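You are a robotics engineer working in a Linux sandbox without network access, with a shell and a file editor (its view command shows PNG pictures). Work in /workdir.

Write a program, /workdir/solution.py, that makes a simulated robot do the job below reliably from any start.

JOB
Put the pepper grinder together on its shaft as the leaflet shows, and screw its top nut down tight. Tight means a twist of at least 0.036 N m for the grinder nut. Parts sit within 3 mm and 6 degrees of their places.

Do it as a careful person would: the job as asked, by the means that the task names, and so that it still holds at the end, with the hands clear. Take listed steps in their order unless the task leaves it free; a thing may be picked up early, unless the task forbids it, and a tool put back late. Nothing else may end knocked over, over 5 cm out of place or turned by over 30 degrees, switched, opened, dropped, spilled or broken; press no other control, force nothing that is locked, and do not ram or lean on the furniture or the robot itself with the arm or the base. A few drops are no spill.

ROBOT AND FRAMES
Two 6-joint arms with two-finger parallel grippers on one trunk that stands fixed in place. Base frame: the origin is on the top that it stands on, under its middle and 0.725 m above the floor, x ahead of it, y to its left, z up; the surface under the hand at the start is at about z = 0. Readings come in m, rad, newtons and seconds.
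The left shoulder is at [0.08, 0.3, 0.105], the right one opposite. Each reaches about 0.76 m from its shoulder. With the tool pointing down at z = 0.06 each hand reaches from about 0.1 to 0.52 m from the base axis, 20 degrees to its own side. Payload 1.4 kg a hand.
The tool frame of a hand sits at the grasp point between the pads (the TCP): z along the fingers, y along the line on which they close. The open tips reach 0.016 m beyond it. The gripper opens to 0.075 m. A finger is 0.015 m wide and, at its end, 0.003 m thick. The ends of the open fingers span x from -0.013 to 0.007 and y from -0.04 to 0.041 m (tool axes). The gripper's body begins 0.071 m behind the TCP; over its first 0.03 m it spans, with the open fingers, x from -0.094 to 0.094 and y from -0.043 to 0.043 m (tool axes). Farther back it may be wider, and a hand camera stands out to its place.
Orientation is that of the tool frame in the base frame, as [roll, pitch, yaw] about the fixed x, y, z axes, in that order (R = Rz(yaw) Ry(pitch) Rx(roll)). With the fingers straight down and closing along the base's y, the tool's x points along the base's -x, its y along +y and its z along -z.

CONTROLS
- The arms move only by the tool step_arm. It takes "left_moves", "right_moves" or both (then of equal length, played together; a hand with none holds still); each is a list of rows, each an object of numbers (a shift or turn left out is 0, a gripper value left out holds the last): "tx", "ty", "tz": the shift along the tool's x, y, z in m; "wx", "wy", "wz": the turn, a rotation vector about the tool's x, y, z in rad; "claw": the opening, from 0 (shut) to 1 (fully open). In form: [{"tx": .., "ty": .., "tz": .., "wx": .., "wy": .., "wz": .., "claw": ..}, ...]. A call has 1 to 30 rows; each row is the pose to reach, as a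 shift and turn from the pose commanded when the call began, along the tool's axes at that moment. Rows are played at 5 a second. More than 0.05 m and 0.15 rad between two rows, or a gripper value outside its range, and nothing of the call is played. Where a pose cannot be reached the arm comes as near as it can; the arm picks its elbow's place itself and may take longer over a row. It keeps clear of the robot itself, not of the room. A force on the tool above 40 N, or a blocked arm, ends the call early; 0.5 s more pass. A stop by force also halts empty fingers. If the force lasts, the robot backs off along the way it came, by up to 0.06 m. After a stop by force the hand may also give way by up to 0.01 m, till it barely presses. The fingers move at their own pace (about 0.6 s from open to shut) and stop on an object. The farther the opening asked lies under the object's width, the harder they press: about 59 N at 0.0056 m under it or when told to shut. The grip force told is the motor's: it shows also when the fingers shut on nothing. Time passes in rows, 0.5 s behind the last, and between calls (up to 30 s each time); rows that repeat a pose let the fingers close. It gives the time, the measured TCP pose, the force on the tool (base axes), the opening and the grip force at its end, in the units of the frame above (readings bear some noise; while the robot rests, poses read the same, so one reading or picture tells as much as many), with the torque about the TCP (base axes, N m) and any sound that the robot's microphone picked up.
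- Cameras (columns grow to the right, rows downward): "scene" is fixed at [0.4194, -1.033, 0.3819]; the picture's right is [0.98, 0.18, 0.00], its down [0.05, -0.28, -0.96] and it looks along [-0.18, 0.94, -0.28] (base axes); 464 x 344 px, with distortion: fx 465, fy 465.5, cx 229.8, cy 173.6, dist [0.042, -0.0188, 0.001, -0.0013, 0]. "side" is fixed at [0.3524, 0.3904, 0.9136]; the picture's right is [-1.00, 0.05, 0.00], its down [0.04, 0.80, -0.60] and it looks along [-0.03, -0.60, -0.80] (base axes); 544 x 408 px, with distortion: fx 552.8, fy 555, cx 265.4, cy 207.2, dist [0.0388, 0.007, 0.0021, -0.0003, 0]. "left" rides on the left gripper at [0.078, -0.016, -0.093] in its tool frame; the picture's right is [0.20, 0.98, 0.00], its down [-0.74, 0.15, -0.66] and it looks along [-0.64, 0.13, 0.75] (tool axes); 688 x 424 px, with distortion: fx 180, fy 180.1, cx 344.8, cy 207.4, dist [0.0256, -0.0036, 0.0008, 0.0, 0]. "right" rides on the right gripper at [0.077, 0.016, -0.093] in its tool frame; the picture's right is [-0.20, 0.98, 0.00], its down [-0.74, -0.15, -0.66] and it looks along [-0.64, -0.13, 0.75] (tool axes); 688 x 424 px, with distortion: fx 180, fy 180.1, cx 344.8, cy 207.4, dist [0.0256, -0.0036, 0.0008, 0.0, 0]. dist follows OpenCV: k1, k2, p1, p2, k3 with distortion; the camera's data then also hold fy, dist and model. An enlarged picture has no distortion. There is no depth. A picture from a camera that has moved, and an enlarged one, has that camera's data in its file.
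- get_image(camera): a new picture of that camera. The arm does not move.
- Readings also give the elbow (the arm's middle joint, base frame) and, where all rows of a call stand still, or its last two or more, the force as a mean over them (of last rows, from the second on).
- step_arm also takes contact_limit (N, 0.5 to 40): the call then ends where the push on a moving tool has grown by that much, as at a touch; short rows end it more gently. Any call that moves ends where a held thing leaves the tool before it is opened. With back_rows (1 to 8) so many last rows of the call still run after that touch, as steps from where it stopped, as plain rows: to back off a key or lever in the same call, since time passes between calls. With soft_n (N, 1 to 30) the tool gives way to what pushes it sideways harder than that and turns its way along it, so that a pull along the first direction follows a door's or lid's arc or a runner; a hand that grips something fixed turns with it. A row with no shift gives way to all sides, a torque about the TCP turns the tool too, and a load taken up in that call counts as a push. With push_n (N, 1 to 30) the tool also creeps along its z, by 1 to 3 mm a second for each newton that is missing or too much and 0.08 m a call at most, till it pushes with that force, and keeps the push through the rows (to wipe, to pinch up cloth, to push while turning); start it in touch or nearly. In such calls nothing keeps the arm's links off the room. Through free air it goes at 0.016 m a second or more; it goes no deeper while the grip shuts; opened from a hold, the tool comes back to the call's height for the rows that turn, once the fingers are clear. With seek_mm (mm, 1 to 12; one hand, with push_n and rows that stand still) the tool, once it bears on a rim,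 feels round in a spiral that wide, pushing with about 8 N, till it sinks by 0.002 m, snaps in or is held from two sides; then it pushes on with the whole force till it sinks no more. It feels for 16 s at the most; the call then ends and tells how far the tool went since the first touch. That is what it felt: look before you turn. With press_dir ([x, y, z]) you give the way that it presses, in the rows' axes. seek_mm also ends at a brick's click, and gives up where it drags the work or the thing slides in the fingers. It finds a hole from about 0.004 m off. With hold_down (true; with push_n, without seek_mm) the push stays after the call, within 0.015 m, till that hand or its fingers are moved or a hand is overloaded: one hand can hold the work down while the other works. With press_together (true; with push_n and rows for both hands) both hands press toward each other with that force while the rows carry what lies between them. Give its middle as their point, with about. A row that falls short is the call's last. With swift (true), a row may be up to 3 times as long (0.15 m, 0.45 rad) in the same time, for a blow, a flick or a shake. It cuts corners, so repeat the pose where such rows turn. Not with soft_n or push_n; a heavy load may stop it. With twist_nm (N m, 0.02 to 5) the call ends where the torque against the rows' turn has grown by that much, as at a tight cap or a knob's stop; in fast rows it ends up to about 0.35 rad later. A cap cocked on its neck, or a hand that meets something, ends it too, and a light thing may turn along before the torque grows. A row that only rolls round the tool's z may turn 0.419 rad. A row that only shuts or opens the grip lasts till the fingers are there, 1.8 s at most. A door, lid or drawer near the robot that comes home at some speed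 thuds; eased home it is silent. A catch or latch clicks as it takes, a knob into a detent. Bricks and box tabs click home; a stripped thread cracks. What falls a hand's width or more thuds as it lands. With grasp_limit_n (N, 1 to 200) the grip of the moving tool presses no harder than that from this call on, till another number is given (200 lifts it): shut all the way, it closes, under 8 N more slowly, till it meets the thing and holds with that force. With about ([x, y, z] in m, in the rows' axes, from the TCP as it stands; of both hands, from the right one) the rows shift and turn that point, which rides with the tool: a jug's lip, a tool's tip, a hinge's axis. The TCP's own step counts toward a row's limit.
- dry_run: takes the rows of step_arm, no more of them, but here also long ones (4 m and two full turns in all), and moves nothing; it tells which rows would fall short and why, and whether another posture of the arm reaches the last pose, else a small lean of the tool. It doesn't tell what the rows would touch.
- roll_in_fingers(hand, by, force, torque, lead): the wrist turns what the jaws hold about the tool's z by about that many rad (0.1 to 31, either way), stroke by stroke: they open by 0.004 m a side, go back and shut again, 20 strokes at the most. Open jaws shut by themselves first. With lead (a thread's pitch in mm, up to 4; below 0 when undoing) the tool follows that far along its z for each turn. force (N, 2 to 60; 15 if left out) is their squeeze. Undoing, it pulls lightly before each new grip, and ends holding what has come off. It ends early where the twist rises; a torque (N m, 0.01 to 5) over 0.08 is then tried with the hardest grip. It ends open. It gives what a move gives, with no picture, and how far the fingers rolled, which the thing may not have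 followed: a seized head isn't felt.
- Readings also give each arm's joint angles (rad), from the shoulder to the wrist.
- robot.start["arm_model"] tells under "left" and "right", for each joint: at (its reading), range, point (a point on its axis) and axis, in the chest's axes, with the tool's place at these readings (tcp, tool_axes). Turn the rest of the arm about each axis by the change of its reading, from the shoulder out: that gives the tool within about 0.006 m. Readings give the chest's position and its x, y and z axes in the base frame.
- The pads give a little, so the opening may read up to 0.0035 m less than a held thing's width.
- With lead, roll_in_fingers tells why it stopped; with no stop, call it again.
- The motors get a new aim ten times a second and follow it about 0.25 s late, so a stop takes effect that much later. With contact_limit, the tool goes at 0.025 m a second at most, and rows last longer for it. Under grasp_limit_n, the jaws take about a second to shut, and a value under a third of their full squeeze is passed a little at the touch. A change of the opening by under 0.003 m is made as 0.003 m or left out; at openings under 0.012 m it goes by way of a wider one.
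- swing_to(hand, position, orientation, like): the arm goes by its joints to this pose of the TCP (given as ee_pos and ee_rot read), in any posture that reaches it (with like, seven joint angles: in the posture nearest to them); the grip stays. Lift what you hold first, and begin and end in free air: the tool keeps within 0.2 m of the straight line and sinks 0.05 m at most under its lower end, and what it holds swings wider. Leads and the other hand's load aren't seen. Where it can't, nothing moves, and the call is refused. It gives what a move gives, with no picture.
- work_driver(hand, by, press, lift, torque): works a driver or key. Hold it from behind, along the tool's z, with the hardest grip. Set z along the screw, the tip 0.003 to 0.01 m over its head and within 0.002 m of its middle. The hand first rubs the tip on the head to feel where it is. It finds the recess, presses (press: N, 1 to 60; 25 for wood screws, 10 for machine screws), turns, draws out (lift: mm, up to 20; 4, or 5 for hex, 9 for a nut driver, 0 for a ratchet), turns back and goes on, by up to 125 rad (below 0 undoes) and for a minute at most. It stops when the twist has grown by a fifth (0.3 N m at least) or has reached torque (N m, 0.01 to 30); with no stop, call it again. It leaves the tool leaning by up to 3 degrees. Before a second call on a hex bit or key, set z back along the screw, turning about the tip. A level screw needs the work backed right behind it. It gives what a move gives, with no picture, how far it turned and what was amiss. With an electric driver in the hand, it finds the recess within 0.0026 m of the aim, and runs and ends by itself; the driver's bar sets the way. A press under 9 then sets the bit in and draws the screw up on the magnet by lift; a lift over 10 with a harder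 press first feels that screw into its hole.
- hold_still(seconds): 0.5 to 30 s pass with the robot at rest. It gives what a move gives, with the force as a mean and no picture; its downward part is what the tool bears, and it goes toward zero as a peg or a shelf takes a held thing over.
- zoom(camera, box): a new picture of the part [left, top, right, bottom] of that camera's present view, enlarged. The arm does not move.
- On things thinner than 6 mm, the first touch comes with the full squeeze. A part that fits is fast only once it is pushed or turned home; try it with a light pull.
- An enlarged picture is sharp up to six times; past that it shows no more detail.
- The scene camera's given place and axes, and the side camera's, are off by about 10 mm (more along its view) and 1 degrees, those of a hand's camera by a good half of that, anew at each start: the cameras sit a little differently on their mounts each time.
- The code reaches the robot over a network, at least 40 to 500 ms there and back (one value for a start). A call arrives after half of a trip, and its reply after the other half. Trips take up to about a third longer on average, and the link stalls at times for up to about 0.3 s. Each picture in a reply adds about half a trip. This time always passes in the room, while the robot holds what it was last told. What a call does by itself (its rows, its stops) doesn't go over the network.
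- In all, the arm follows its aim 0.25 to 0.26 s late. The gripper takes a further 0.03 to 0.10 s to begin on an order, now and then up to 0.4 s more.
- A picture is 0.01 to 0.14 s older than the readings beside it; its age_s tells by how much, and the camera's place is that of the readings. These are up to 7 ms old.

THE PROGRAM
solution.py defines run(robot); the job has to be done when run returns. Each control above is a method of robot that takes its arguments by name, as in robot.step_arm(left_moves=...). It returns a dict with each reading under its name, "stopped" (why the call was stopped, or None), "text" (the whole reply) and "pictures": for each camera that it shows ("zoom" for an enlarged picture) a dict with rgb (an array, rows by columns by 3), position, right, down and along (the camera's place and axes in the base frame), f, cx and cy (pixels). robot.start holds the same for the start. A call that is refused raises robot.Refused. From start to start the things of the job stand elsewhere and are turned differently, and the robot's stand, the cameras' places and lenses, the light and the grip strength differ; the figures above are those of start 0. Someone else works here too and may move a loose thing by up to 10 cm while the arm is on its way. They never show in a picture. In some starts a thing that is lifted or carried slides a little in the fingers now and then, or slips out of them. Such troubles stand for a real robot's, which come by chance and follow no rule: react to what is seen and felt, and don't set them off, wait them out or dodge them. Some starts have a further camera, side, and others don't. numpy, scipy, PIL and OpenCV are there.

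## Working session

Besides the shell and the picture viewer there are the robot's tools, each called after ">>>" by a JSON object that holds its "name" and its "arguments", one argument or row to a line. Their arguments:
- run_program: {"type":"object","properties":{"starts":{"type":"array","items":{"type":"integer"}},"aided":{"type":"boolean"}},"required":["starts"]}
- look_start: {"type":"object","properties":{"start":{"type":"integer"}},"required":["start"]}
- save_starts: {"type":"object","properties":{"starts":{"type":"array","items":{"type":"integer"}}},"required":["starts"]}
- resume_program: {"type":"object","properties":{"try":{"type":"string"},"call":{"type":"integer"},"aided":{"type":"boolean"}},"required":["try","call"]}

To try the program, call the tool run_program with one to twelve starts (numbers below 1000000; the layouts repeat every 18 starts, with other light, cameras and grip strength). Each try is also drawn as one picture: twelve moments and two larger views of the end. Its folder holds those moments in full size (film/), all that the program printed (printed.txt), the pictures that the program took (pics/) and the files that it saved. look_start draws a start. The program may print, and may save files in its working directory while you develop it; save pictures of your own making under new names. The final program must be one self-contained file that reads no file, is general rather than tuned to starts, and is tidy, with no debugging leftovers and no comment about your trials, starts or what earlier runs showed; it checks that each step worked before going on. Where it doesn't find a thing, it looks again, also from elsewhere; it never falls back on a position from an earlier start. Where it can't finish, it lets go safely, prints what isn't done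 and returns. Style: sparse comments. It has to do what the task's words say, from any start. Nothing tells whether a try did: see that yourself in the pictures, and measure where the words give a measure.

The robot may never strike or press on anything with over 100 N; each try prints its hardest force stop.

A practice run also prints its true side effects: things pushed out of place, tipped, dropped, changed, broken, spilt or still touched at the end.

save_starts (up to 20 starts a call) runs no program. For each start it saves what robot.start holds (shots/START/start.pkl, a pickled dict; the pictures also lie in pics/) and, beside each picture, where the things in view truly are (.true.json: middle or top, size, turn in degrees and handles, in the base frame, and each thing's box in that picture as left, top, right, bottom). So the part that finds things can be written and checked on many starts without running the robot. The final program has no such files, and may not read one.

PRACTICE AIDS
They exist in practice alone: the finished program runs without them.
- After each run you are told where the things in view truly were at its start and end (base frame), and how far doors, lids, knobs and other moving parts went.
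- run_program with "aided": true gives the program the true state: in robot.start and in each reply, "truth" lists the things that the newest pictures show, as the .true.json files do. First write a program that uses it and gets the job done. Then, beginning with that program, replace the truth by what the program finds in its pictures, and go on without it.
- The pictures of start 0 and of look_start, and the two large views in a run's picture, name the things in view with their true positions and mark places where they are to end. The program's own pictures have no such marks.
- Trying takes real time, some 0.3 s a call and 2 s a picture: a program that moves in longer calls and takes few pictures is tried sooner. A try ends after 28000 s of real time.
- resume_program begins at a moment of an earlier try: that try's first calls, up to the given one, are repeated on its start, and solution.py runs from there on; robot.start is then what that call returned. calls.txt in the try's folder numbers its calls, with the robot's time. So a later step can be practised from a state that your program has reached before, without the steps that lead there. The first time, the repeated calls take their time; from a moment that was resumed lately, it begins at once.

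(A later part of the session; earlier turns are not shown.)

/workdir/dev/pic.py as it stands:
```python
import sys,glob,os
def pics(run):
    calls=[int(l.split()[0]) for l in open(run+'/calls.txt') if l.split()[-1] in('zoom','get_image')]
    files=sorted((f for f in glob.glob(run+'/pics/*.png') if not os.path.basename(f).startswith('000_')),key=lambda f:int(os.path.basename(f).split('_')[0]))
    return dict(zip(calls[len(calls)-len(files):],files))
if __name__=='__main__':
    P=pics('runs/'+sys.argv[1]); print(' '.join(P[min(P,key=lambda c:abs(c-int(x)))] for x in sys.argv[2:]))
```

```bash
cd /workdir && cat dev/src/g1_find.py dev/src/h_plan.py
```

```text
# The colours (see View.colours) that a thing shows, relative to the board's, each with how much it varies.
TINTS = dict(
    board=[((0, 0, 0), (0.04, 0.05, 0.17))],
    table=[((-0.42, 0.27, -0.2), (0.04, 0.12, 0.2)), ((-0.48, 0.55, -0.5), (0.045, 0.18, 0.25))],
    cone=[((-0.15, -0.19, 0.26), (0.04, 0.05, 0.15))],
    ring=[((-0.13, -0.1, -1.6), (0.1, 0.2, 0.4))],
    barrel=[((-0.63, 0.65, -1.1), (0.08, 0.25, 0.25))],
    guide=[((-0.72, 1.25, -0.18), (0.06, 0.45, 0.14)), ((-0.66, 0.55, -0.18), (0.06, 0.22, 0.14)),
           ((-0.52, 0.1, -0.22), (0.05, 0.1, 0.14))],
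    collar=[((-0.31, 1.3, -0.44), (0.06, 0.4, 0.2))],
    head=[((-0.57, 0.2, -0.87), (0.09, 0.2, 0.2))],
    nut=[((-0.17, -0.17, -0.1), (0.05, 0.08, 0.25)), ((-0.2, -0.12, -0.55), (0.06, 0.09, 0.3))],
    foot=[((-0.17, -0.19, -0.05), (0.04, 0.05, 0.22))])


def ground_level(board, points):
    return BOARD_TOP * (np.abs(apply(inv(board.T), points)[..., :2]) < BOARD_HALF).all(-1)


def board_colour(view, board):
    points = apply(board.T, grid(np.arange(-10, 11) * 0.02, np.arange(-7, 8) * 0.02, BOARD_TOP)).reshape(-1, 3)
    colours = view.colours(points)[view.unblocked(points, view.blockers)]
    colours = colours[is_green(colours)]
    return np.median(colours, 0) if len(colours) > 8 else np.array([0.14, 0.26, 5.05])


def likeness(view, board, name, points):
    """How likely the colour at each point is that of this part, and not that of the board or the table."""
    colours = view.colours(points) - board_colour(view, board)
    odds = [sum((1 + (((colours - usual) / vary) ** 2).sum(-1) / 6) ** -4.5 for usual, vary in TINTS[thing])
            for thing in (name, "board", "table")]
    return odds[0] / (sum(odds) + 0.02)


def spots(views, board, name, known):
    """The places where these views show a patch of the part's colour and size, the clearest first."""
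    cell, shape = 0.003, DISC if name == "foot" else SHAPES[name]
    points = apply(board.T, grid(np.arange(-170, 170) * cell, np.arange(-150, 150) * cell))
    height = min(shape.radius, shape.height / 2)
    points[..., 2] = ground_level(board, points) + height
    total, weights = np.zeros(points.shape[:2]), np.full(points.shape[:2], 0.05)
    for view in views:
        sight = view.camera.at - points
        behind = (points - sight * height / sight[..., 2:] * (name in ("cone", "nut")))[::2, ::2]
        seen = view.unblocked(behind.reshape(-1, 3), [*view.blockers, *known]).reshape(behind.shape[:2])
        weight = np.kron(seen, np.ones((2, 2))) * sight[..., 2] / np.linalg.norm(sight, axis=2) ** 3 / 11
        total += weight * likeness(view, board, name, points)
        weights += weight
    size = 0.7 * shape.radius / cell
    inner, outer = (ndimage.gaussian_filter(total / weights, k * size) for k in (0.7, 2))
    blobs = inner - outer
    peaks = (blobs == ndimage.maximum_filter(blobs, 11)) & (blobs > 0.04)
    return points[peaks][np.argsort(-blobs[peaks])]


def directions(count):
    """Directions spread evenly over the sphere."""
    z = 1 - (2 * np.arange(count) + 1) / count
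    turn = np.arange(count) * np.pi * (3 - 5 ** 0.5)
    return np.c_[np.sqrt(1 - z * z)[:, None] * np.c_[np.cos(turn), np.sin(turn)], z]


RESTS = np.array([UP, -UP] + [heading(a) for a in np.arange(24) * 15 * DEG])
ALIKE_ENDS = ("ring", "collar")


def depth_of(shape, axis):
    """How far a part with this axis reaches below its middle."""
    return (np.stack([np.hypot(axis[..., 0], axis[..., 1]), -axis[..., 2]], -1) @ shape.profile.T).max(-1)


def rest_of(board, part):
    """The pose near this one in which the part stands or lies flat, or None."""
    R = about(2, np.arctan2(board.T[1, 0], board.T[0, 0]))
    for axis in (UP, -UP, heading(np.arctan2(part.axis[1], part.axis[0]))):
        for level in (BOARD_TOP, 0):
            height = level + depth_of(part.shape, axis)
            if angle(axis, part.axis) < 9 * DEG and abs(part.at[2] - height) < 0.0045:
                return pose(R @ level_frame(axis @ R), [*part.at[:2], height])
    return None


def recognise(views, board, name, point, others):
    """The part near this point, in the pose that these close views bear out best, and how well they do."""
    shape, cameras = SHAPES[name], [view.camera for view in views]
    small = [view.reduced(min(1, 28 / (shape.bound * view.scale(point)))) for view in views]
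    level, doubt = ground_level(board, point), 0.006 + 0.3 * shape.bound
    steps = [np.arange(-reach, reach, shape.bound / 12) for reach in (2.5 * doubt, 2.5 * doubt, BOARD_TOP)]
    shifts = np.stack(np.meshgrid(*steps), -1).reshape(-1, 3)
    moves = [np.round(view.project(point + shifts) - view.project(point)).astype(int) for view in small]
    odds = np.float32(-0.008 * ((shifts / [doubt, doubt, 0.006]) ** 2).sum(1))
    guesses = []
    for k, axis in enumerate(np.r_[RESTS, directions(200)]):
        if axis[2] < -1e-6 and name in ALIKE_ENDS:
            continue
        part = Estimate(pose(level_frame(axis), [*point[:2], level + depth_of(shape, axis)]), None, shape)
        score = odds + 0.03 * (k < len(RESTS)) + (k == 0)
        for view, move in zip(small, moves):
            reach = np.abs(move).max()
            matches = cv2.dilate(view.matches(*view.outline(part, others, 2.5)[1:], reach), np.ones((3, 3)))
            score += matches[move[:, 1] + reach, move[:, 0] + reach] / len(views)
        guesses.append((score.max(), shifted(part.T, shifts[score.argmax()])))
    tried, rated = [], []
    for _, T in sorted(guesses, key=lambda guess: -guess[0]):
        if len(rated) < 8 and all(angle(T[:3, 2], axis) > 20 * DEG for axis in tried):
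            tried.append(T[:3, 2])
            part = Estimate(T, None, shape)
            for these, reaches in ((small, (4, 3, 2, 2)), (views, (6, 4, 3, 2, 2))):
                part.cov = spread(0.004, 0.004, 0.004, [6 * DEG] * 3)
                for view, camera in zip(these, cameras):
                    view.camera = camera.copy(spread([MM] * 3, [0] * 3))
                fit(these, [part], reaches, others)
            shares, counts = np.array([support(view, part, others) for view in views]).T
            rated.append((shares @ counts / (counts.sum() + 5) - 0.04 * (rest_of(board, part) is None), part))
    for view, camera in zip(views, cameras):
        view.camera = camera
    return max(rated, key=lambda pair: pair[0])[::-1]


TURNS = np.arange(24) * 15 * DEG
LEANS = np.arange(-24, 24) * 7.5 * DEG
TIPPINGS = np.arange(-3, 4)
FAIR = 0.15


def holds(name, turns=TURNS[:, None], leans=LEANS):
    """Tool poses that pinch a part, in its frame, by turn about its axis and lean toward it."""
    R = hand_poses(turns, leans)
    return pose(R, (HELD_AT[name] - SHAPES[name].height / 2) * UP - R @ PINCH)


def backed(T, distance, steep=0.5):
    """Tool poses drawn back, between along the fingers (0) and straight up (1)."""
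    return shifted(T, distance * (steep * UP - (1 - steep) * T[..., :3, 2]))


def opening(name):
    return min(2 * SHAPES[name].radius + 0.015, OPENING)


def standoff(name):
    return SHAPES[name].bound + 0.025


def lowered(T, load):
    """Poses of the held part, brought down till it or the fingertips are at the board, and how far it is left to drop."""
    sink = T[..., 2, 3] - BOARD_TOP - depth_of(load.shape, T[..., :3, 2])
    allowed = np.minimum(apply(T @ inv(load.T), FINGERTIP)[..., 2].min(-1) - BOARD_TOP - 1.2 * MM, sink)
    return shifted(T, -allowed[..., None] * UP), sink - allowed


def rate(space, path):
    """How good each series of tool poses is (first axis: the series' steps); 0 if it can't be done."""
    shape, path = path.shape[1:-2], path.reshape(len(path), -1, 4, 4)
    q = space.arm.joints_for(path)
    score = np.minimum(space.arm.slack(q).min(0) - 0.06, 0.3) / 0.3
    score[np.abs(np.diff(q, axis=0)).max((0, 2), initial=0) > 1.0] = 0
    for step in q:
        good = score > 0
        if good.any():
            score[good] = np.minimum(score[good], space.clearance(step[good], snug=8) / 0.02)
    return np.maximum(score, 0).reshape(shape)


class Planner:
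    """Chooses grips. A part that can't be mounted from where it lies is set down on the board and taken anew."""

    def __init__(self, scene, name):
        self.scene, self.name, self.shape = scene, name, SHAPES[name]
        self.arms, self.setbacks = scene.arms, 0

    def varied(self, score):
        """After setbacks, other choices get their turn."""
        return score * self.scene.random.uniform(1 - min(0.15 * self.setbacks, 0.6), 1, np.shape(score))

    def rate_tools(self, arm, tools, part):
        """Scores for coming to these tool poses with open fingers and lifting from there."""
        back, score = standoff(self.name), np.zeros(tools.shape[:-2])
        sound = (np.abs(tools[..., 2, 1]) < 0.55) & (tools[..., 2, 2] < -0.2)
        tools = tools[sound]
        space = self.scene.space(arm, opening(self.name), without=self.name)
        space.bodies.append((part, 0))
        if len(tools):
            path = [backed(tools, d) for d in (0, 0.005, 0.01, back / 2, back)] + [shifted(tools, 0.04 * UP)]
            score[sound] = rate(space, np.array(path)) * (1 - 0.3 * np.abs(tools[:, 2, 1]))
        return score

    def rate_grasps(self, arm, T, higher=0.0):
        tools = shifted(T @ holds(self.name), higher * UP)
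        return self.rate_tools(arm, tools, Estimate(T, None, self.shape)) * (1 - higher / 0.005)

    def rate_mounts(self, arm, grips):
        """Scores for threading the part with these tool poses in its frame, and how far it has to slide alone."""
        scene, name = self.scene, self.name
        space = scene.space(arm, opening(name), without=name)
        top, leans = SHAFT.height - SEAT[name], np.arctan2(grips[..., 2, 0], grips[..., 2, 2]) % (2 * np.pi) - np.pi
        sound = np.abs(leans - 33 * DEG) < 21 * DEG
        best, slide = np.zeros(grips.shape[:-2]), np.zeros(grips.shape[:-2])
        grips = grips[sound]
        for lift in (0.012, 0.007, 0.002, 0.0)[:3 if name == "guide" else 4] * bool(len(grips)):
            low = scene.seat(name, lift) @ grips
            path = np.array([low, scene.seat(name, (lift + top) / 2) @ grips, scene.seat(name, top + 0.025) @ grips,
                             backed(low, self.shape.radius + 0.03, 0)])
            score = np.zeros_like(best)
            score[sound] = rate(space, path) * (1 - 12 * lift) * (1 - ((leans[sound] - 35 * DEG) / (24 * DEG)) ** 2)
            slide[score > best], best = lift, np.maximum(best, score)
        return best, slide

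    def free_places(self, count):
        """Places on the board, far from everything and from each other."""
        scene = self.scene
        points = apply(scene.board.T, grid(np.arange(-9, 10) * 0.02, np.arange(-5, 6) * 0.022, BOARD_TOP)).reshape(-1, 3)
        room = np.min([np.linalg.norm((points - part.at)[:, :2], axis=1) - part.shape.bound * (0.7, 1)[part is not scene.foot]
                       for part in scene.standing(self.name)], 0)
        out = np.linalg.norm(points - scene.arms[0].foot, axis=1)
        score, places = np.minimum(room - self.shape.bound - 0.015, 0.05) * (1.3 - np.abs(out - 0.3)), []
        while len(places) < count and score.max() > 0:
            places.append(points[score.argmax()])
            score = score * np.minimum(np.linalg.norm(points - places[-1], axis=1) / 0.1, 1)
        return places

    def rests(self, stage):
        """Poses to set the part down in, by how far they are from the shaft: upright, lying or on its head."""
        axes = ([UP], [heading(a) for a in TURNS[::2]], [-UP])[stage]
        return [pose(level_frame(axis), place + depth_of(self.shape, axis) * UP)
                for place in self.free_places((14, 5, 8)[stage]) for axis in axes]

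    def stages(self):
        """For ever more regrasps: what a grip is worth by arm and lean, and the rests that it goes by."""
        worth = np.array([self.rate_mounts(arm, holds(self.name))[0].max(0) for arm in self.arms])
        yield worth, []
        for stage in range(3):
            before, rests = worth, []
            for T in self.rests(stage):
                takes = np.array([self.rate_grasps(arm, T).max(0) for arm in self.arms])
                onward = 0.6 * np.minimum(takes, before).max()
                puts = np.max([np.roll(takes, k, 1) * (1 - 0.04 * k * k) for k in TIPPINGS], 0)
                worth = np.maximum(worth, np.minimum(0.6 * puts, onward))
                rests.append((onward + 0.001, T))
            yield worth, rests

    def choose_grasp(self, arms):
        """The score of the best grasp of the loose part, its arm, and its tool pose in the part's frame."""
        self.arms, part = arms, self.scene.loose[self.name]
        ends = [part.T, part.T @ pose(about(0, np.pi))][:1 + (self.name in ALIKE_ENDS)]
        ways = [(T, higher) for T in ends for higher in (0, 0.003)[:1 + (abs(part.axis[2]) > 0.7)]]
        grasps = self.varied(np.array([[self.rate_grasps(arm, *way) for arm in arms] for way in ways]))
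        for worth, _ in self.stages():
            score = np.minimum(grasps, worth[:, None]) + 0.1 * grasps * worth[:, None]
            if score.max() > FAIR or not grasps.any():
                break
        way, k, turn, lean = np.unravel_index(score.argmax(), score.shape)
        part.T, higher = ways[way]
        return score.max(), arms[k], shifted(holds(self.name)[turn, lean], higher * part.T[2, :3])

    def choose_regrip(self, arms):
        """Likewise for the part on the shaft."""
        part, grips = self.scene.mounted()[self.name], holds(self.name)
        score = self.varied(np.array([np.minimum(self.rate_tools(arm, part.T @ grips, part), self.rate_mounts(arm, grips)[0])
                                      for arm in arms]))
        k, turn, lean = np.unravel_index(score.argmax(), score.shape)
        return score.max(), arms[k], grips[turn, lean]

    def choose_mount(self, arm):
        """The score of the best way to thread the held part, the tool's pose in its frame, and its slide."""
        grips = pose(about(2, np.arange(72) * 5 * DEG)) @ inv(arm.load.T)
        score, slide = self.rate_mounts(arm, grips)
        nearby = range(20) if self.name == "nut" else range(-6, 7)
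        best = ndimage.minimum_filter1d(score, 3, mode="wrap") + 0.4 * np.mean([np.roll(score, k) for k in nearby], 0)
        k = self.varied(best * (score > 0)).argmax()
        return score[k], grips[k], slide[k]

    def choose_rest(self, arm):
        """The pose to let the held part go in: resting on the board, or tipped so that it falls to rest."""
        closing = arm.load.T[1, :3] * [1, 1, 0]
        spin = pose(about(2, np.arctan2(closing[0], closing[1])))
        best = (0, None)
        for _, rests in self.stages():
            for onward, T in rests:
                turned = T @ pose(about(2, TURNS if abs(T[2, 2]) > 0.5 else np.array([0, np.pi])))[:, None]
                tipped, drop = lowered(turned @ pose(about(1, TIPPINGS * 7.5 * DEG)) @ spin, arm.load)
                score = self.rate_tools(arm, tipped @ inv(arm.load.T), Estimate(T, None, self.shape))
                score = self.varied(score * (1 - 0.04 * TIPPINGS ** 2) * np.exp(-drop / 0.005))
                value = min(0.6 * score.max(), onward) + 0.1 * score.max() * onward
                if value > best[0]:
                    best = (value, tipped.reshape(-1, 4, 4)[score.argmax()])
            if best[0] > FAIR / 2:
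                break
        return best[1]
```

```bash
cd /workdir && cat dev/src/i_job.py
```

```text
# The heights at which a part on its way down has to find an opening (the first is the shaft's tip), as lifts above its seat.
GATES = {name: [height - SEAT[name] for height in heights] for name, heights in dict(
    cone=(0.136,), ring=(0.136, 0.033), barrel=(0.136, 0.031, SEAT["barrel"]), guide=(0.136, 0.0893),
    collar=(0.136,), head=(0.136, 0.12, 0.1118), nut=(0.136,)).items()}
PECKS = np.array([(0, 0), (0, 0), (-1.2, 0), (1.2, 0), (0, 0), (0, 1.2), (0, -1.2), (-2.4, 0), (2.4, 0)]) * MM
THREAD_START = 0.0062
NUT_OPENING = 0.03
NUT_RAISE = 0.003 * UP
SEATED_TWIST, TIGHT_TWIST = 0.03, 0.07
CARRY_GRIP, TURN_GRIP, FIRM_GRIP = 35, 10, 22


class Job:
    """Does, step by step, whatever is due by what has been seen."""

    def __init__(self, robot):
        self.scene = Scene(robot)
        self.planners = {name: Planner(self.scene, name) for name in ORDER}
        self.todo = list(ORDER)
        self.overlooked = []
        self.gripped = 0.0
        self.snags = 0
        self.tight = False
        self.upset = False

    @property
    def arm(self):
        return self.scene.arm

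    def step(self):
        scene, name = self.scene, self.todo[0]
        lost = [n for n in scene.missing() if n in ("foot", name) or n not in self.overlooked]
        if self.upset:
            self.recover()
        elif lost:
            self.seek(lost[0], due=lost[0] in ("foot", name))
        elif self.arm.load:
            self.place(name)
        elif name in scene.loose:
            self.pick(name, scene.loose[name], self.planners[name].choose_grasp)
            self.move(shifted(self.arm.tool, 0.04 * UP))
            scene.see_load()
        elif name == "nut":
            self.screw()
        else:
            self.check(name)

    def seek(self, name, due):
        """Looks for a part; one that is due and nowhere about is looked for on the shaft next."""
        self.overlooked.append(name)
        if not self.scene.find(name, thorough=due) and due:
            if name != "foot":
                self.scene.stack[name] = seated(name)
            raise Trouble(f"the {name} was not found")

    def may_move(self, T):
        return self.scene.space(self.arm, without=self.todo[0]).allows(self.arm.line(T, 0.005))

    def move(self, T, speed=0.015, exact=False):
        if not self.may_move(T):
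            raise Trouble("the hand has no room to move")
        if self.arm.move(T, speed, rest=1):
            raise Trouble("the arm was stopped")
        if exact:
            self.arm.settle(T)
        self.feel_load()

    def feel_load(self):
        if self.arm.load and self.arm.width < self.gripped - 0.005:
            raise Trouble("the part has slipped out of the fingers")

    # --- taking and setting down

    def choose(self, name, chooser):
        """The grip that the chooser likes, with the working arm if that will do, else with either."""
        scene = self.scene
        score, arm, grip = chooser([scene.arm])
        if score < FAIR:
            scene.use(scene.other(scene.arm))
            scene.park()
            score, arm, grip = chooser(scene.arms)
        if score <= 0:
            if name in scene.loose:
                scene.forget(name, scene.loose[name].at)
            raise Trouble(f"there is no way to grip the {name}")
        scene.use(arm)
        return grip

    def track(self, name, part, doubt):
        """Measures a part's pose from where the hand is; forgets the part if it is gone."""
        scene, seen = self.scene, part.copy()
        view = scene.picture(around(part, 0.008))
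        sunk = part.at[2] - depth_of(part.shape, part.axis) < BOARD_TOP / 2
        others = scene.standing(name) + [scene.board] * int(sunk)
        if follow(view, seen, spread(doubt, doubt, doubt / 2, [1.5 * DEG] * 3), others) < 0.35:
            if name in scene.loose:
                scene.forget(name, part.at)
            raise Trouble(f"the {name} is not where it was")
        part.T = seen.T

    def reach_for(self, name, part, grip, width):
        """Brings the open fingers round a part, looking at it on the way."""
        scene, arm = self.scene, self.arm
        arm.set_claw(width)
        scene.travel(backed(part.T @ grip, standoff(name)))
        scene.look()
        self.track(name, part, 0.003)
        self.move(part.T @ grip, 0.006)
        if np.linalg.norm(offset(arm.tool, part.T @ grip)[:3]) > 0.006:
            raise Trouble("the hand has met something")
        self.track(name, part, 0.0015)
        if not self.may_move(part.T @ grip):
            raise Trouble("the hand has no room to move")
        arm.settle(part.T @ grip)

    def close_on(self, name, force):
        arm = self.arm
        if arm.set_claw(0, grasp_limit_n=force) or abs(arm.width - 2 * SHAPES[name].radius + 0.002) > 0.004:
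            raise Trouble(f"the fingers have not closed on the {name}")
        self.gripped = arm.width

    def pick(self, name, part, chooser):
        grip = self.choose(name, chooser)
        self.reach_for(name, part, grip, opening(name))
        self.close_on(name, CARRY_GRIP)
        self.arm.load, self.snags = Estimate(inv(self.arm.tool) @ part.T, None, part.shape), 0
        self.scene.loose.pop(name, None)
        self.scene.stack.pop(name, None)

    def let_go(self, name):
        """Opens the fingers and draws them back."""
        arm = self.arm
        arm.set_claw(opening(name))
        arm.load = None
        arm.play([arm.q], rest=1)
        steeps = (0, 0.5, 1) if name in self.scene.stack else (0.5, 0, 1)
        ways = [backed(arm.tool, standoff(name) + 0.005, steep) for steep in steeps]
        arm.move(next(filter(self.may_move, ways), ways[0]), 0.015, rest=1)

    def set_down(self, name):
        scene, arm = self.scene, self.arm
        rest = self.planners[name].choose_rest(arm)
        if rest is None:
            raise Trouble(f"there is no place to set the {name} down")
        scene.travel(shifted(rest, 0.035 * UP) @ inv(arm.load.T))
        scene.look()
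        with suppress(Trouble):
            scene.see_load()
        rest, _ = lowered(pose(arm.held.T[:3, :3], rest[:3, 3]), arm.load)
        self.move(rest @ inv(arm.load.T), 0.008, True)
        scene.forget(name, arm.held.at)
        self.let_go(name)

    # --- threading on the shaft

    def place(self, name):
        score, grip, slide = self.planners[name].choose_mount(self.arm)
        if score < 0.03 or self.snags > 2:
            return self.set_down(name)
        self.scene.travel(self.scene.seat(name, GATES[name][0] + 0.022) @ grip)
        self.feel_load()
        self.scene.look()
        self.watch()
        self.lower(name, slide)

    def aim(self, name, lift, aside=0.0):
        """The tool pose, with the present heading, that holds the part's underside so high above its seat."""
        held, under = self.arm.held, -SHAPES[name].height / 2 * UP
        R = held.T[:3, :3]
        if angle(held.axis, UP) > DEG:
            R = turn_between(held.axis, UP) @ R
        return pose(R, apply(self.scene.seat(name, lift), under) + aside - R @ under) @ inv(self.arm.load.T)

    def steer(self, name, lift, aside=0.0):
        for k in range(6):
            T = self.aim(name, lift, aside)
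            if np.abs(offset(T, self.arm.tool) / ([0.4 * MM, 0.4 * MM, 0.8 * MM] + [DEG] * 3)).max() < 1:
                break
            self.move(T, 0.01)

    def lift(self, name):
        return self.arm.held.at[2] - self.scene.seat(name)[2, 3]

    def watch(self):
        """Measures the held part and the foot from one posture."""
        if not self.scene.see_foot(self.scene.see_load()):
            self.lose_foot()

    def lose_foot(self):
        self.scene.forget("foot", self.scene.foot.at * [1, 1, 0])
        raise Trouble("the foot is not where it was")

    def line_up(self, name, lift, aside):
        for _ in range(3):
            if angle(self.arm.held.axis, UP) > 8 * DEG and lift < min(GATES[name][0], 0.03):
                raise Trouble(f"the {name} has swung in the fingers")
            self.steer(name, lift, aside)
            self.watch()
            if np.linalg.norm(offset(self.arm.tool, self.aim(name, lift, aside))[:3]) < 1.5 * MM:
                return self.steer(name, lift, aside)

    def pass_gate(self, name, gate, slide):
        """Lowers the part through an opening; where it catches, lifts it and tries a little to the side."""
        scene, arm, low = self.scene, self.arm, max(gate - 0.0045, slide)
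        enough = gate - 1.4 * MM if name == "nut" else low + 2 * MM
        over_ring = name == "barrel" and gate == GATES[name][1]
        for peck in PECKS[:3 if name == "guide" and gate < GATES[name][0] else None]:
            ahead = unit(arm.camera().axis * [1, 1, 0])
            aside = peck[0] * ahead + peck[1] * np.cross(UP, ahead)
            if over_ring:
                aside += (scene.mounted()["ring"].at - scene.foot.at) * [1, 1, 0]
            self.line_up(name, gate + 0.002, aside)
            self.move(self.aim(name, low, aside), 0.002)
            if self.lift(name) > enough - 0.8 * MM:
                self.watch()
            if self.lift(name) < enough:
                return
            self.move(shifted(arm.tool, (gate + 0.004 - low) * UP), 0.004)
        raise Trouble(f"the {name} does not go down")

    def lower(self, name, slide):
        """Takes the held part down the shaft and lets it go there."""
        scene, arm = self.scene, self.arm
        for gate in GATES[name]:
            if gate < self.lift(name) + 0.002:
                self.pass_gate(name, gate, slide)
        if name == "nut":
            self.turn(shifted(self.arc(arm.tool, arm.held.at, -0.1), -0.002 * UP))
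        else:
            self.move(self.aim(name, slide), 0.01)
            self.steer(name, slide)
        self.feel_load()
        scene.stack[name] = seated(name, THREAD_START * (name == "nut"))
        self.let_go(name)

    def measure(self, name):
        """How far a part on the shaft is above its seat, beside it and aslant."""
        scene, lifts = self.scene, [0] + [gate for gate in GATES[name] if 0 < gate < 0.045]
        middle = Estimate(scene.seat(name, max(lifts) / 2), None, SHAPES[name])
        there, seen = np.linalg.norm(self.arm.tool[:3, 3] - middle.at) < 0.12, False
        for attempt in range(3):
            if attempt or not there:
                scene.approach(middle.at, middle.shape.bound, [self.arm.camera().at], 0.4)
            scene.look()
            view = scene.picture(around(middle, 0.006 + max(lifts) / 2))
            seen = scene.see_foot(view, name)
            if not seen:
                continue
            parts = [Estimate(scene.seat(name, lift), None, middle.shape) for lift in lifts]
            shares = [follow(view, part, spread(0.0015, 0.0015, 0.003, [3 * DEG] * 3), scene.standing(name)) for part in parts]
            if max(shares) > 0.42:
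                part = parts[np.argmax(shares)]
                scene.stack[name] = inv(scene.foot.T) @ pose(turn_between(UP, part.axis), part.at)
                off = part.at - scene.seat(name)[:3, 3]
                return off[2], np.linalg.norm(off[:2]), angle(part.axis, UP)
        if not seen:
            self.lose_foot()
        scene.forget(name, scene.foot.at * [1, 1, 0])
        raise Trouble(f"the {name} is not on the shaft")

    def check(self, name):
        """Ticks off a part that sits at its place; else takes it again and seats it."""
        scene, planner = self.scene, self.planners[name]
        above, beside, aslant = self.measure(name)
        if above < 2 * MM and aslant < 4 * DEG and (name != "barrel" or beside < (1.6 + 0.4 * planner.setbacks) * MM):
            play = scene.stack[name][:3, 3] * [0.7, 0.7, 0] * (name in ("ring", "barrel"))
            scene.stack[name] = shifted(seated(name), play)
            self.todo.remove(name)
            return
        planner.setbacks += 1
        if name == "guide" and planner.setbacks % 2 and above < 0.015:
            self.todo.insert(0, "barrel")
        self.reseat(self.todo[0])

    def reseat(self, name):
        planner = self.planners[name]
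        self.pick(name, self.scene.mounted()[name], planner.choose_regrip)
        self.move(shifted(self.arm.tool, 0.003 * UP))
        self.lower(name, planner.rate_mounts(self.arm, inv(self.arm.load.T)[None])[1][0])

    # --- the nut

    def arc(self, T, centre, step, count=29):
        """Tool poses that turn from this one about the upright through centre, as far as the arm can."""
        path = pose(about(2, step * np.arange(1, count + 1)), centre) @ pose(p=-centre) @ T
        score = rate(self.scene.space(self.arm, NUT_OPENING, without="nut"), path[None])
        good = np.flatnonzero(score[:np.argmin(np.r_[score > 0.05, False])] > 0.4)
        return path[:good[-1] + 1 if len(good) else 0]

    def turn(self, path, **options):
        """Follows an arc. Returns whether the twist has ended it."""
        stopped = len(path) and self.arm.play(self.arm.joints_for(path), rest=1, **options)
        if stopped and "torque" not in stopped:
            raise Trouble("the arm was stopped at the nut")
        return bool(stopped)

    def screw(self):
        """Ticks off the nut if it is down and tight; else sets it straight or screws it down."""
        above, _, aslant = self.measure("nut")
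        if self.tight and above < 2 * MM:
            self.todo.remove("nut")
        elif above > THREAD_START + 2 * MM or above > THREAD_START - MM and aslant > 6 * DEG:
            self.planners["nut"].setbacks += 1
            self.reseat("nut")
        else:
            self.tight, nut = False, self.scene.mounted()["nut"]
            nut.T = pose(p=nut.at)
            grip = shifted(self.choose("nut", self.planners["nut"].choose_regrip), NUT_RAISE)
            self.reach_for("nut", nut, grip, NUT_OPENING)
            self.run_down(nut, grip)
            self.tighten(nut, grip)
            self.see_nut(nut)
            self.move(nut.T @ grip)
            self.let_go("nut")

    def take_nut(self, nut, grip, force, go_back=True):
        """Closes the fingers on the nut, after going back for a new stroke. Returns its height above its seat."""
        def square():
            turn = rotvec(self.arm.tool[:3, :3] @ grip[:3, :3].T)[2]
            return pose(about(2, turn), nut.at) @ grip

        gaps = [self.see_nut(nut)]
        if go_back:
            self.turn(self.arc(square(), nut.at, 0.1))
            gaps.append(self.see_nut(nut))
        self.arm.settle(square(), 0.7 * MM, 2)
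        self.close_on("nut", force)
        return np.mean(gaps)

    def run_down(self, nut, grip):
        """Turns the nut, stroke by stroke, till it meets the head."""
        press = min(0.0018 + 0.0007 * self.planners["nut"].setbacks, 0.004)
        gaps, turned = [], 0.0
        while turned < 80:
            gap = self.take_nut(nut, grip, TURN_GRIP)
            path = shifted(self.arc(self.arm.tool, nut.at, -0.1), -press * UP)
            near = gap < 1.5 * MM
            felt = self.turn(path, twist_nm=SEATED_TWIST if near else 0.2)
            self.arm.set_claw(NUT_OPENING)
            stalled = any(at < turned - 11 and old - gap < 0.6 * MM for at, old in gaps)
            if near and (felt or stalled):
                return
            if felt or stalled or len(path) < 3:
                break
            gaps.append((turned, gap))
            turned += 0.1 * len(path)
        raise Trouble("the nut does not run down its thread")

    def tighten(self, nut, grip):
        """Twists the nut, pressing the foot against the board, till the twist is felt twice running."""
        arm, felt = self.arm, False
        for force in np.linspace(4, 8, 9):
            before = felt
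            self.take_nut(nut, grip, FIRM_GRIP, go_back=not before)
            arm.bear(force)
            felt = self.turn(self.arc(arm.tool, nut.at, -0.04, 12), twist_nm=TIGHT_TWIST)
            # A stop ends the pressing by itself.
            if not felt:
                arm.bear(-force)
            arm.set_claw(NUT_OPENING)
            if felt and before:
                self.tight = True
                return
        raise Trouble("the nut does not get tight")

    def see_nut(self, nut):
        """Follows the nut and the stack under it. Returns the nut's height above its seat on the head."""
        scene, head = self.scene, self.scene.mounted()["head"]
        view = scene.picture(np.r_[around(nut, 0.008), around(head, 0.002)])
        if follow(view, nut, spread(0.003, 0.003, 0.001, [0.5 * DEG] * 3), [head]) < 0.35:
            raise Trouble("the nut is not where it was")
        nut.T = pose(p=nut.at)
        scene.foot.T = pose(p=[*nut.at[:2], scene.foot.at[2]])
        head = scene.mounted()["head"]
        follow(view, head, spread([0.001] * 3, [DEG] * 3), [nut])
        scene.stack["nut"] = inv(scene.foot.T) @ nut.T
        return nut.at[2] - head.at[2] - (seated("nut") - seated("head"))[2, 3]

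    # --- setbacks and the end

    def recover(self):
        """Frees the hand, unless it holds a part in the open."""
        scene, arm, name = self.scene, self.arm, self.todo[0]
        self.upset, self.snags = False, self.snags + 1
        arm.play([arm.q], rest=2, claw=0 if arm.load else None)
        pinch = apply(arm.tool, PINCH)
        axis = scene.last_seen.get("foot", np.zeros(3)) if scene.foot is None else scene.foot.at
        at_shaft = np.linalg.norm((pinch - axis)[:2]) < 0.02
        if arm.load:
            threaded = at_shaft and arm.held.at[2] - arm.load.shape.height / 2 < BOARD_TOP + SHAFT.height - MM
            if arm.width > self.gripped - 0.005 and not threaded:
                return
            if at_shaft:
                scene.stack[name] = seated(name)
            else:
                scene.forget(name, pinch * [1, 1, 0])
        if arm.load or at_shaft or pinch[2] < 0.065:
            self.let_go(name)

    def finish(self):
        """Sets down what is still held and takes the hand away."""
        if self.upset:
            self.recover()
        if self.arm.load:
            self.set_down(self.todo[0])
        self.arm.set_claw(OPENING)
        self.scene.park()


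def run(robot):
    job = Job(robot)
    try:
        job.scene.begin()
        for _ in range(200):
            if not job.todo or job.planners[job.todo[0]].setbacks > 9:
                break
            try:
                job.step()
            except (Trouble, robot.Refused) as trouble:
                print(f"Setback: {trouble}")
                job.planners[job.todo[0]].setbacks += 1
                job.upset = True
        job.finish()
    except (Trouble, robot.Refused) as trouble:
        print(f"Stopped: {trouble}")
    print("Not done: " + ", ".join(job.todo) if job.todo else "The grinder is put together and its nut is tight.")
```

```bash
cd /workdir && cp -r dev/src dev/bak/src_030 && for d in runs/02[0-9]_* runs/030_*; do if [ -f $d/log.txt ]; then echo "$d: $(grep -h 'Setback' $d/log.txt $d/printed.txt 2>/dev/null | sed 's/.*Setback: //' | sort | uniq -c | sort -rn | awk '{$1=$1};1' | head -4 | tr '\n' ';' | cut -c1-220)"; fi; done; cat dev/xrun.py; cat dev/replay.py; cat dev/sub.py
```

```text
runs/020_start12: 
runs/020_start13: 1 the nut does not run down its thread;1 the barrel is not where it was;
runs/020_start14: 
runs/020_start15: 
runs/020_start3: 
runs/020_start6: 1 the ring is not where it was;1 the nut is not where it was;
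runs/020_start8: 
runs/020_start9: 1 the arm was stopped;
runs/021_start3: 
runs/022_start3: 2 the nut is not where it was;
runs/023_start0: 
runs/023_start22: 
runs/024_start22: 
runs/025_start3: 
runs/026_start85: 2 the part is not to be seen between the fingers;1 the ring is not where it was;
runs/026_start88: 
runs/026_start89: 
runs/026_start90: 
runs/026_start91: 
runs/026_start92: 2 the arm was stopped;
runs/026_start96: 8 the part is not to be seen between the fingers;1 there is no way to grip the collar;1 the arm was stopped;
runs/026_start97: 
runs/028_start100: 1 the cone is not where it was;
runs/028_start101: 
runs/028_start103: 10 there is no place to set the nut down;1 the guide is not where it was;
runs/028_start104: 1 the nut is not where it was;
runs/028_start105: 
runs/028_start107: 1 the arm was stopped;
runs/028_start114: 1 the hand has met something;
runs/028_start96: 3 the collar is not where it was;
runs/029_start201: 
runs/029_start202: 
runs/029_start204: 
runs/029_start206: 
runs/029_start207: 
runs/029_start210: 
runs/029_start211: 1 the guide was not found;1 the guide is not where it was;
runs/029_start212: 1 the nut is not where it was;
runs/030_start216: 3 the part has slipped out of the fingers;1 the ring is not on the shaft;1 the collar is not on the shaft;1 the barrel is not on the shaft;
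runs/030_start217: 3 the part has slipped out of the fingers;3 the cone is not where it was;1 the ring is not on the shaft;1 the hand has no room to move;
runs/030_start218: 3 the part has slipped out of the fingers;1 the ring is not on the shaft;1 the cone is not on the shaft;1 the barrel is not on the shaft;
runs/030_start221: 3 the part has slipped out of the fingers;1 the ring is not on the shaft;1 the nut is not on the shaft;1 the head is not where it was;
runs/030_start223: 8 the cone is not where it was;1 the part has slipped out of the fingers;1 the cone is not on the shaft;
runs/030_start226: 3 the part has slipped out of the fingers;1 the nut is not on the shaft;1 the guide is not where it was;1 the guide is not on the shaft;
runs/030_start227: 8 there is no way to grip the collar;3 the part has slipped out of the fingers;2 the arm was stopped on its way;1 the guide is not on the shaft;
runs/030_start233: 3 the part has slipped out of the fingers;1 there is no way to grip the ring;1 the ring is not on the shaft;1 the nut is not on the shaft;


# ---- dev only: logging, state pickles, resume
import io, os
_SH={id(v):('S',k) for k,v in SHAPES.items()}; _SH.update({id(globals()[k]):('G',k) for k in ('BOARD','SHEET','LEAFLET','DISC','SHAFT','POST','PALM')})
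class _P(pickle.Pickler):
    def persistent_id(s,o):
        if isinstance(o,Spy): return ('R','')
        if isinstance(o,View): return ('V','')
        if isinstance(o,type) and o.__name__ in ('Job','Scene','Planner','Arm','Estimate','Balls'): return ('G',o.__name__)
        return _SH.get(id(o))
def load_job(f,robot):
    class U(pickle.Unpickler):
        def persistent_load(s,p): return {'R':lambda:robot,'V':lambda:None,'S':lambda:SHAPES[p[1]],'G':lambda:globals()[p[1]]}[p[0]]()
    job=U(open(f,'rb')).load(); job.scene.views=[]; job.scene.__dict__.setdefault('tried',{}); return job
def dump_job(job,f):
    lens=[a.lens for a in job.scene.arms]
    for a in job.scene.arms: a.lens=dict(a.lens,rgb=np.zeros(a.lens['rgb'].shape[:2]+(0,),np.uint8))
    try: _P(open(f,'wb')).dump(job)
    finally:
        for a,l in zip(job.scene.arms,lens): a.lens=l
CTX=dict(job=None,robot=None,t0=time.time(),depth=0)
def tr(name):
    t=CTX['robot'].truth.get(NAMES[name])
    return '%s y%s t%s'%(t['centre'],t.get('yaw'),t.get('tilt')) if t else '-'
def mine(name):
    r=CTX['robot']
    if 'grinder board' not in r.truth or NAMES[name] not in r.truth: return np.full(3,np.nan)
    return apply(to_mine(r.truth,CTX['job'].scene.board),r.truth[NAMES[name]]['centre'])
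def wrap(cls,fn,after=None,before=None):
    f=getattr(cls,fn)
    def g(s,*a,**k):
        ctx=before(s,*a,**k) if before else None
        r=f(s,*a,**k)
        if after: after(s,r,ctx,*a,**k)
        return r
    setattr(cls,fn,g)
def L(*a): log('%4d'%CTX['robot'].n,*a)
_follow=follow; _support=support; LAST={}
def follow(view,body,cov,others=()):
    s=_follow(view,body,cov,others); LAST['share']=s; LAST.setdefault('shares',[]).append(round(s,2))
    if OVERLAYS or .25<s<.45: overlay(view,[body],'o_%04d_%s_%02d'%(CTX['robot'].n,([k for k,v in SHAPES.items() if v is body.shape]+['stack'])[0],s*100),others)
    return s
def support(view,body,others=()):
    r=_support(view,body,others)
    if isinstance(body.shape,Union) and body.shape.pieces[0] is SHAPES['foot']: LAST.setdefault('foot',[]).append('%.2f/%d'%r); LAST['fv']=(view,body,others)
    if body.shape is BOARD: LAST['board']='%.2f/%d'%r
    return r
_recognise=recognise
def recognise(v,b,n,*a):
    r=_recognise(v,b,n,*a); LAST.setdefault('rec',{})[n]=r[1]; return r
def event(kind,**k):
    r=CTX['robot']; dump_job(CTX['job'],'ev_%04d.pkl'%r.n); r.keep.setdefault('events',[]).append(dict(kind=kind,call=r.n,**k))
def close_event():
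    r=CTX['robot']; r.keep['events'][-1]['truth']=dict(r.truth)
OVERLAYS=False; RESUME=None
def _step(s):
    r=CTX['robot']; CTX['job']=s; dump_job(s,'state_%04d.pkl'%r.n); LAST.clear(); r.tag=NAMES[s.todo[0]] if s.arm.load or s.todo[0] in s.scene.loose and not s.scene.missing() else ''
    L('== step',s.todo[0],s.arm.side,'load' if s.arm.load else '','missing',s.scene.missing(),'clock %.0f real %.0f cpu %.0f'%(r.last['clock'],time.time()-CTX['t0'],time.process_time()))
wrap(Job,'step',before=_step)
def _insp(s,r,c,name,point):
    new=[n for n in c if n not in s.missing()]
    for n in new:
        e=s.foot if n=='foot' else s.loose[n]; L('  found',n,e.at*1e3,'tilt %.0f'%(angle(e.axis,UP)/DEG),'err',(e.at-mine(n))*1e3,'| truth',tr(n),'share %.2f'%(LAST['rec'][n] if n!='foot' else LAST['share']))
    if not new: L('  nothing for',name,point*1e3,'truth at',mine(name)*1e3)
wrap(Scene,'inspect',_insp,lambda s,*a:s.missing())
def _look(s,r,c):
    d=offset(s.arm.camera_at(s.arm.q),c)
    if np.linalg.norm(d[:3])>.003 or np.linalg.norm(d[3:])>.6*DEG or float(LAST['board'][:4])<.5: L('  look',LAST['board'],d*[1e3,1e3,1e3,57,57,57])
wrap(Scene,'look',_look,lambda s:s.arm.camera_at(s.arm.q))
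wrap(Job,'choose',lambda s,g,c,*a:L('  grip',s.arm.side,'lean %.0f'%((np.arctan2(g[2,0],g[2,2])%(2*np.pi)-np.pi)/DEG)))
wrap(Planner,'choose_mount',lambda s,r,c,arm:L('  mount score %.2f lean %.0f slide %.0f'%(r[0],(np.arctan2(r[1][2,0],r[1][2,2])%(2*np.pi)-np.pi)/DEG,r[2]*1e3)))
wrap(Planner,'choose_rest',lambda s,r,c,arm:L('  rest',None if r is None else (r[:3,3]*1e3,r[:3,2])))
wrap(Job,'track',lambda s,r,c,n,p,d:(close_event(),L('  track',n,'%.2f'%LAST['share'],'moved',np.round((p.at-c)*1e3,1),'err',np.round((p.at-mine(n))*1e3,1))),lambda s,n,p,d:(event('track',name=n,T=p.T,doubt=d),p.at.copy())[1])
wrap(Job,'close_on',lambda s,r,c,n,f:L('  closed %.1f'%(s.arm.width*1e3),'%.0f N'%CTX['robot'].last[s.arm.side+'_finger_force']) if f>25 else 0)
def _sl(s,r,c):
    LAST['load']='load %.2f/%d d%s %.1fdeg'%(max(LAST['shares']),len(LAST['shares']),np.round((s.arm.load.at-c[:3,3])*1e3,1),angle(s.arm.load.axis,c[:3,2])/DEG)
    if not LAST.get('watching'): L('  ',LAST['load'])
wrap(Scene,'see_load',_sl,lambda s:(LAST.update(shares=[]),s.arm.load.T.copy())[1])
def _sf(s,r,c,*a,**k):
    LAST['seen']='foot %s d%s cam%s'%(' '.join(LAST['foot']),np.round((s.foot.at-c[0])[:2]*1e3,1),np.round((s.arm.camera_at(s.arm.q)-c[1])[:3,3]*1e3,1))
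    if not LAST.get('watching'): L('  ',LAST['seen'])
    if OVERLAYS: overlay(LAST['fv'][0],[LAST['fv'][1]],'o_%04d_foot'%CTX['robot'].n,LAST['fv'][2])
wrap(Scene,'see_foot',_sf,lambda s,*a,**k:(LAST.update(foot=[]),(s.foot.at.copy(),s.arm.camera_at(s.arm.q)))[1])
def _w(s,r,c):
    close_event(); LAST['watching']=0; n=s.todo[0]; off=(s.arm.held.at-s.scene.seat(n)[:3,3])*1e3; a,b=(CTX['robot'].truth.get(NAMES[k],{}).get('centre',[np.nan]*3) for k in (n,'foot'))
    L('  watch',np.round(off,1),'true',np.round((np.array(a)-b)*1e3-[0,0,(s.scene.seat(n)[2,3]-s.scene.foot.at[2])*1e3],0),'tilt',np.round(s.arm.held.axis[:2]/DEG,1),CTX['robot'].truth.get(NAMES[n],{}).get('tilt'),LAST['load'],LAST['seen'])
wrap(Job,'watch',_w,lambda s:(event('watch'),LAST.update(watching=1)))
def _mv(s,r,c,T,speed=.015,exact=False):
    if speed<=.002 or (exact and s.arm.load and np.linalg.norm(offset(s.arm.tool,T)[:3])>.001): L('  probe' if speed<=.002 else '  exact','off',np.round(offset(s.arm.tool,T)[:3]*1e3,1),np.round(offset(s.arm.tool,T)[3:]/DEG,1),'lift %.1f'%(s.lift(s.todo[0])*1e3),'F',CTX['robot'].last[s.arm.side+'_force'])
wrap(Job,'move',_mv)
wrap(Job,'measure',lambda s,r,c,n:close_event() or L('  measure',n,'above %.1f beside %.1f aslant %.1f'%(r[0]*1e3,r[1]*1e3,r[2]/DEG),LAST['shares'],'| truth',tr(n),'foot',tr('foot')),lambda s,n:(event('measure',name=n),LAST.update(shares=[])))
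def rel():
    t=CTX['robot'].truth
    if 'grinder nut' not in t or 'grinder foot' not in t: return ''
    n,f=t['grinder nut'],t['grinder foot']; return 'nut z%s rel %.0f foot %s y%s t%s'%(n['centre'][2],(n['yaw']-f['yaw']+180)%360-180,f['centre'][:2],f['yaw'],f['tilt'])
wrap(Job,'see_nut',lambda s,r,c,n:L('  nut gap %.2f'%(r*1e3),LAST['shares'],'|',rel()),lambda s,n:LAST.update(shares=[]))
def _hd(s): c=s.arm.tool[:3,1]; return np.arctan2(-c[0],c[1])/DEG
def _tn(s,r,c,path,**k):
    if k: L('  turn',k,'rows',len(path),'hand %.0f'%((c[0]-_hd(s)+180)%360-180),'FELT' if r else '','pinch moved',np.round((apply(s.arm.tool,PINCH)-c[1])*1e3,1))
wrap(Job,'turn',_tn,lambda s,*a,**k:(_hd(s),apply(s.arm.tool,PINCH)))
wrap(Arm,'bear',lambda s,r,c,f:L('  bear %.1f'%f,r,'pinch moved',np.round((apply(s.tool,PINCH)-c[0])*1e3,1),'F',c[1],CTX['robot'].last[s.side+'_force']),lambda s,f:(apply(s.tool,PINCH),CTX['robot'].last[s.side+'_force']))
_st=Job.step
def _guarded(s):
    try: _st(s)
    except Exception:
        L('!! trouble',traceback.format_exc().strip().split('\n')[-1],'width %.1f'%(s.arm.width*1e3),'shares',LAST.get('shares',[])[-8:],LAST.get('foot'),'| truth',tr(s.todo[0]))
        log('      ',' | '.join(l for l in CTX['robot'].lastmove.split('\n') if not l.startswith(s.scene.other(s.arm).side) and not l.startswith('chest'))[:400]); LAST.update(watching=0); raise
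Job.step=_guarded
def _allows(s,r,c,path):
    if not r:
        p=np.r_[[s.arm.q],path]; g=s.gaps(p); L('  not allowed: gaps',np.round(g[0]*1e3),np.round(g.min(0)*1e3),'slack %.2f'%s.arm.slack(p).min())
wrap(Space,'allows',_allows)
_run=run; _Job=Job
def run(robot):
    robot=Spy(robot); CTX['robot']=robot
    if RESUME:
        job=load_job(RESUME,robot); robot.n=int(RESUME[-8:-4]); job.scene.begin=lambda:None
        def begin_once(): del job.scene.begin
        job.scene.begin=begin_once
        Job.__new__=lambda c,*a:job; Job.__init__=lambda s,r:None
    try: _run(robot)
    finally: L('end real %.0f cpu %.0f'%(time.time()-CTX['t0'],time.process_time())); robot.save()
"""offline replay: R=Replay(run); job=R.job(call) ; the fake robot hands out the pictures taken after that call"""
import sys,os,json,glob
os.chdir('/workdir'); sys.path.insert(0,'/workdir/dev')
_src=''.join(open(f).read() for f in sorted(glob.glob('/workdir/dev/src/*.py')))
_x=open('/workdir/dev/xjob.py').read().replace("open('log.txt','w')","sys.stdout")
_r=open('/workdir/dev/xrun.py').read(); _r=_r[:_r.index('CTX=dict')]
exec(compile(_src+_x+_r,'<src>','exec'),globals())
from pic import pics
def load_pic(f):
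    d=json.load(open(f[:-4]+'.json')); d['rgb']=np.array(Image.open(f).convert('RGB')); return d
class Fake(Spy):
    def __init__(s,P,call): s.P=P; s.n=call; s.Refused=KeyError
    def __getattr__(s,n): raise AttributeError(n)
    def nxt(s):
        s.n=min(c for c in s.P if c>s.n); return load_pic(s.P[s.n])
    def zoom(s,**k): return dict(pictures=dict(zoom=s.nxt()))
    def get_image(s,camera): return dict(pictures={camera:s.nxt()})
class Replay:
    def __init__(s,run):
        s.dir='/workdir/runs/'+run; s.P=pics(s.dir); s.events=pickle.load(open(s.dir+'/data.pkl','rb')).get('events',[])
    def job(s,call,kind='ev'):
        return load_job('%s/%s_%04d.pkl'%(s.dir,kind,call),Fake(s.P,call))
def sub(path, old, new):
    path='/workdir/dev/'+path if path.startswith('x') else '/workdir/dev/src/'+path
    s=open(path).read(); assert s.count(old)==1, (path, s.count(old), old)
    open(path,'w').write(s.replace(old,new))
def between(path, a, b, new):
    path='/workdir/dev/'+path if path.startswith('x') else '/workdir/dev/src/'+path
    s=open(path).read(); i=s.index(a); j=s.index(b,i) if b else len(s)
    open(path,'w').write(s[:i]+new+s[j:])
```

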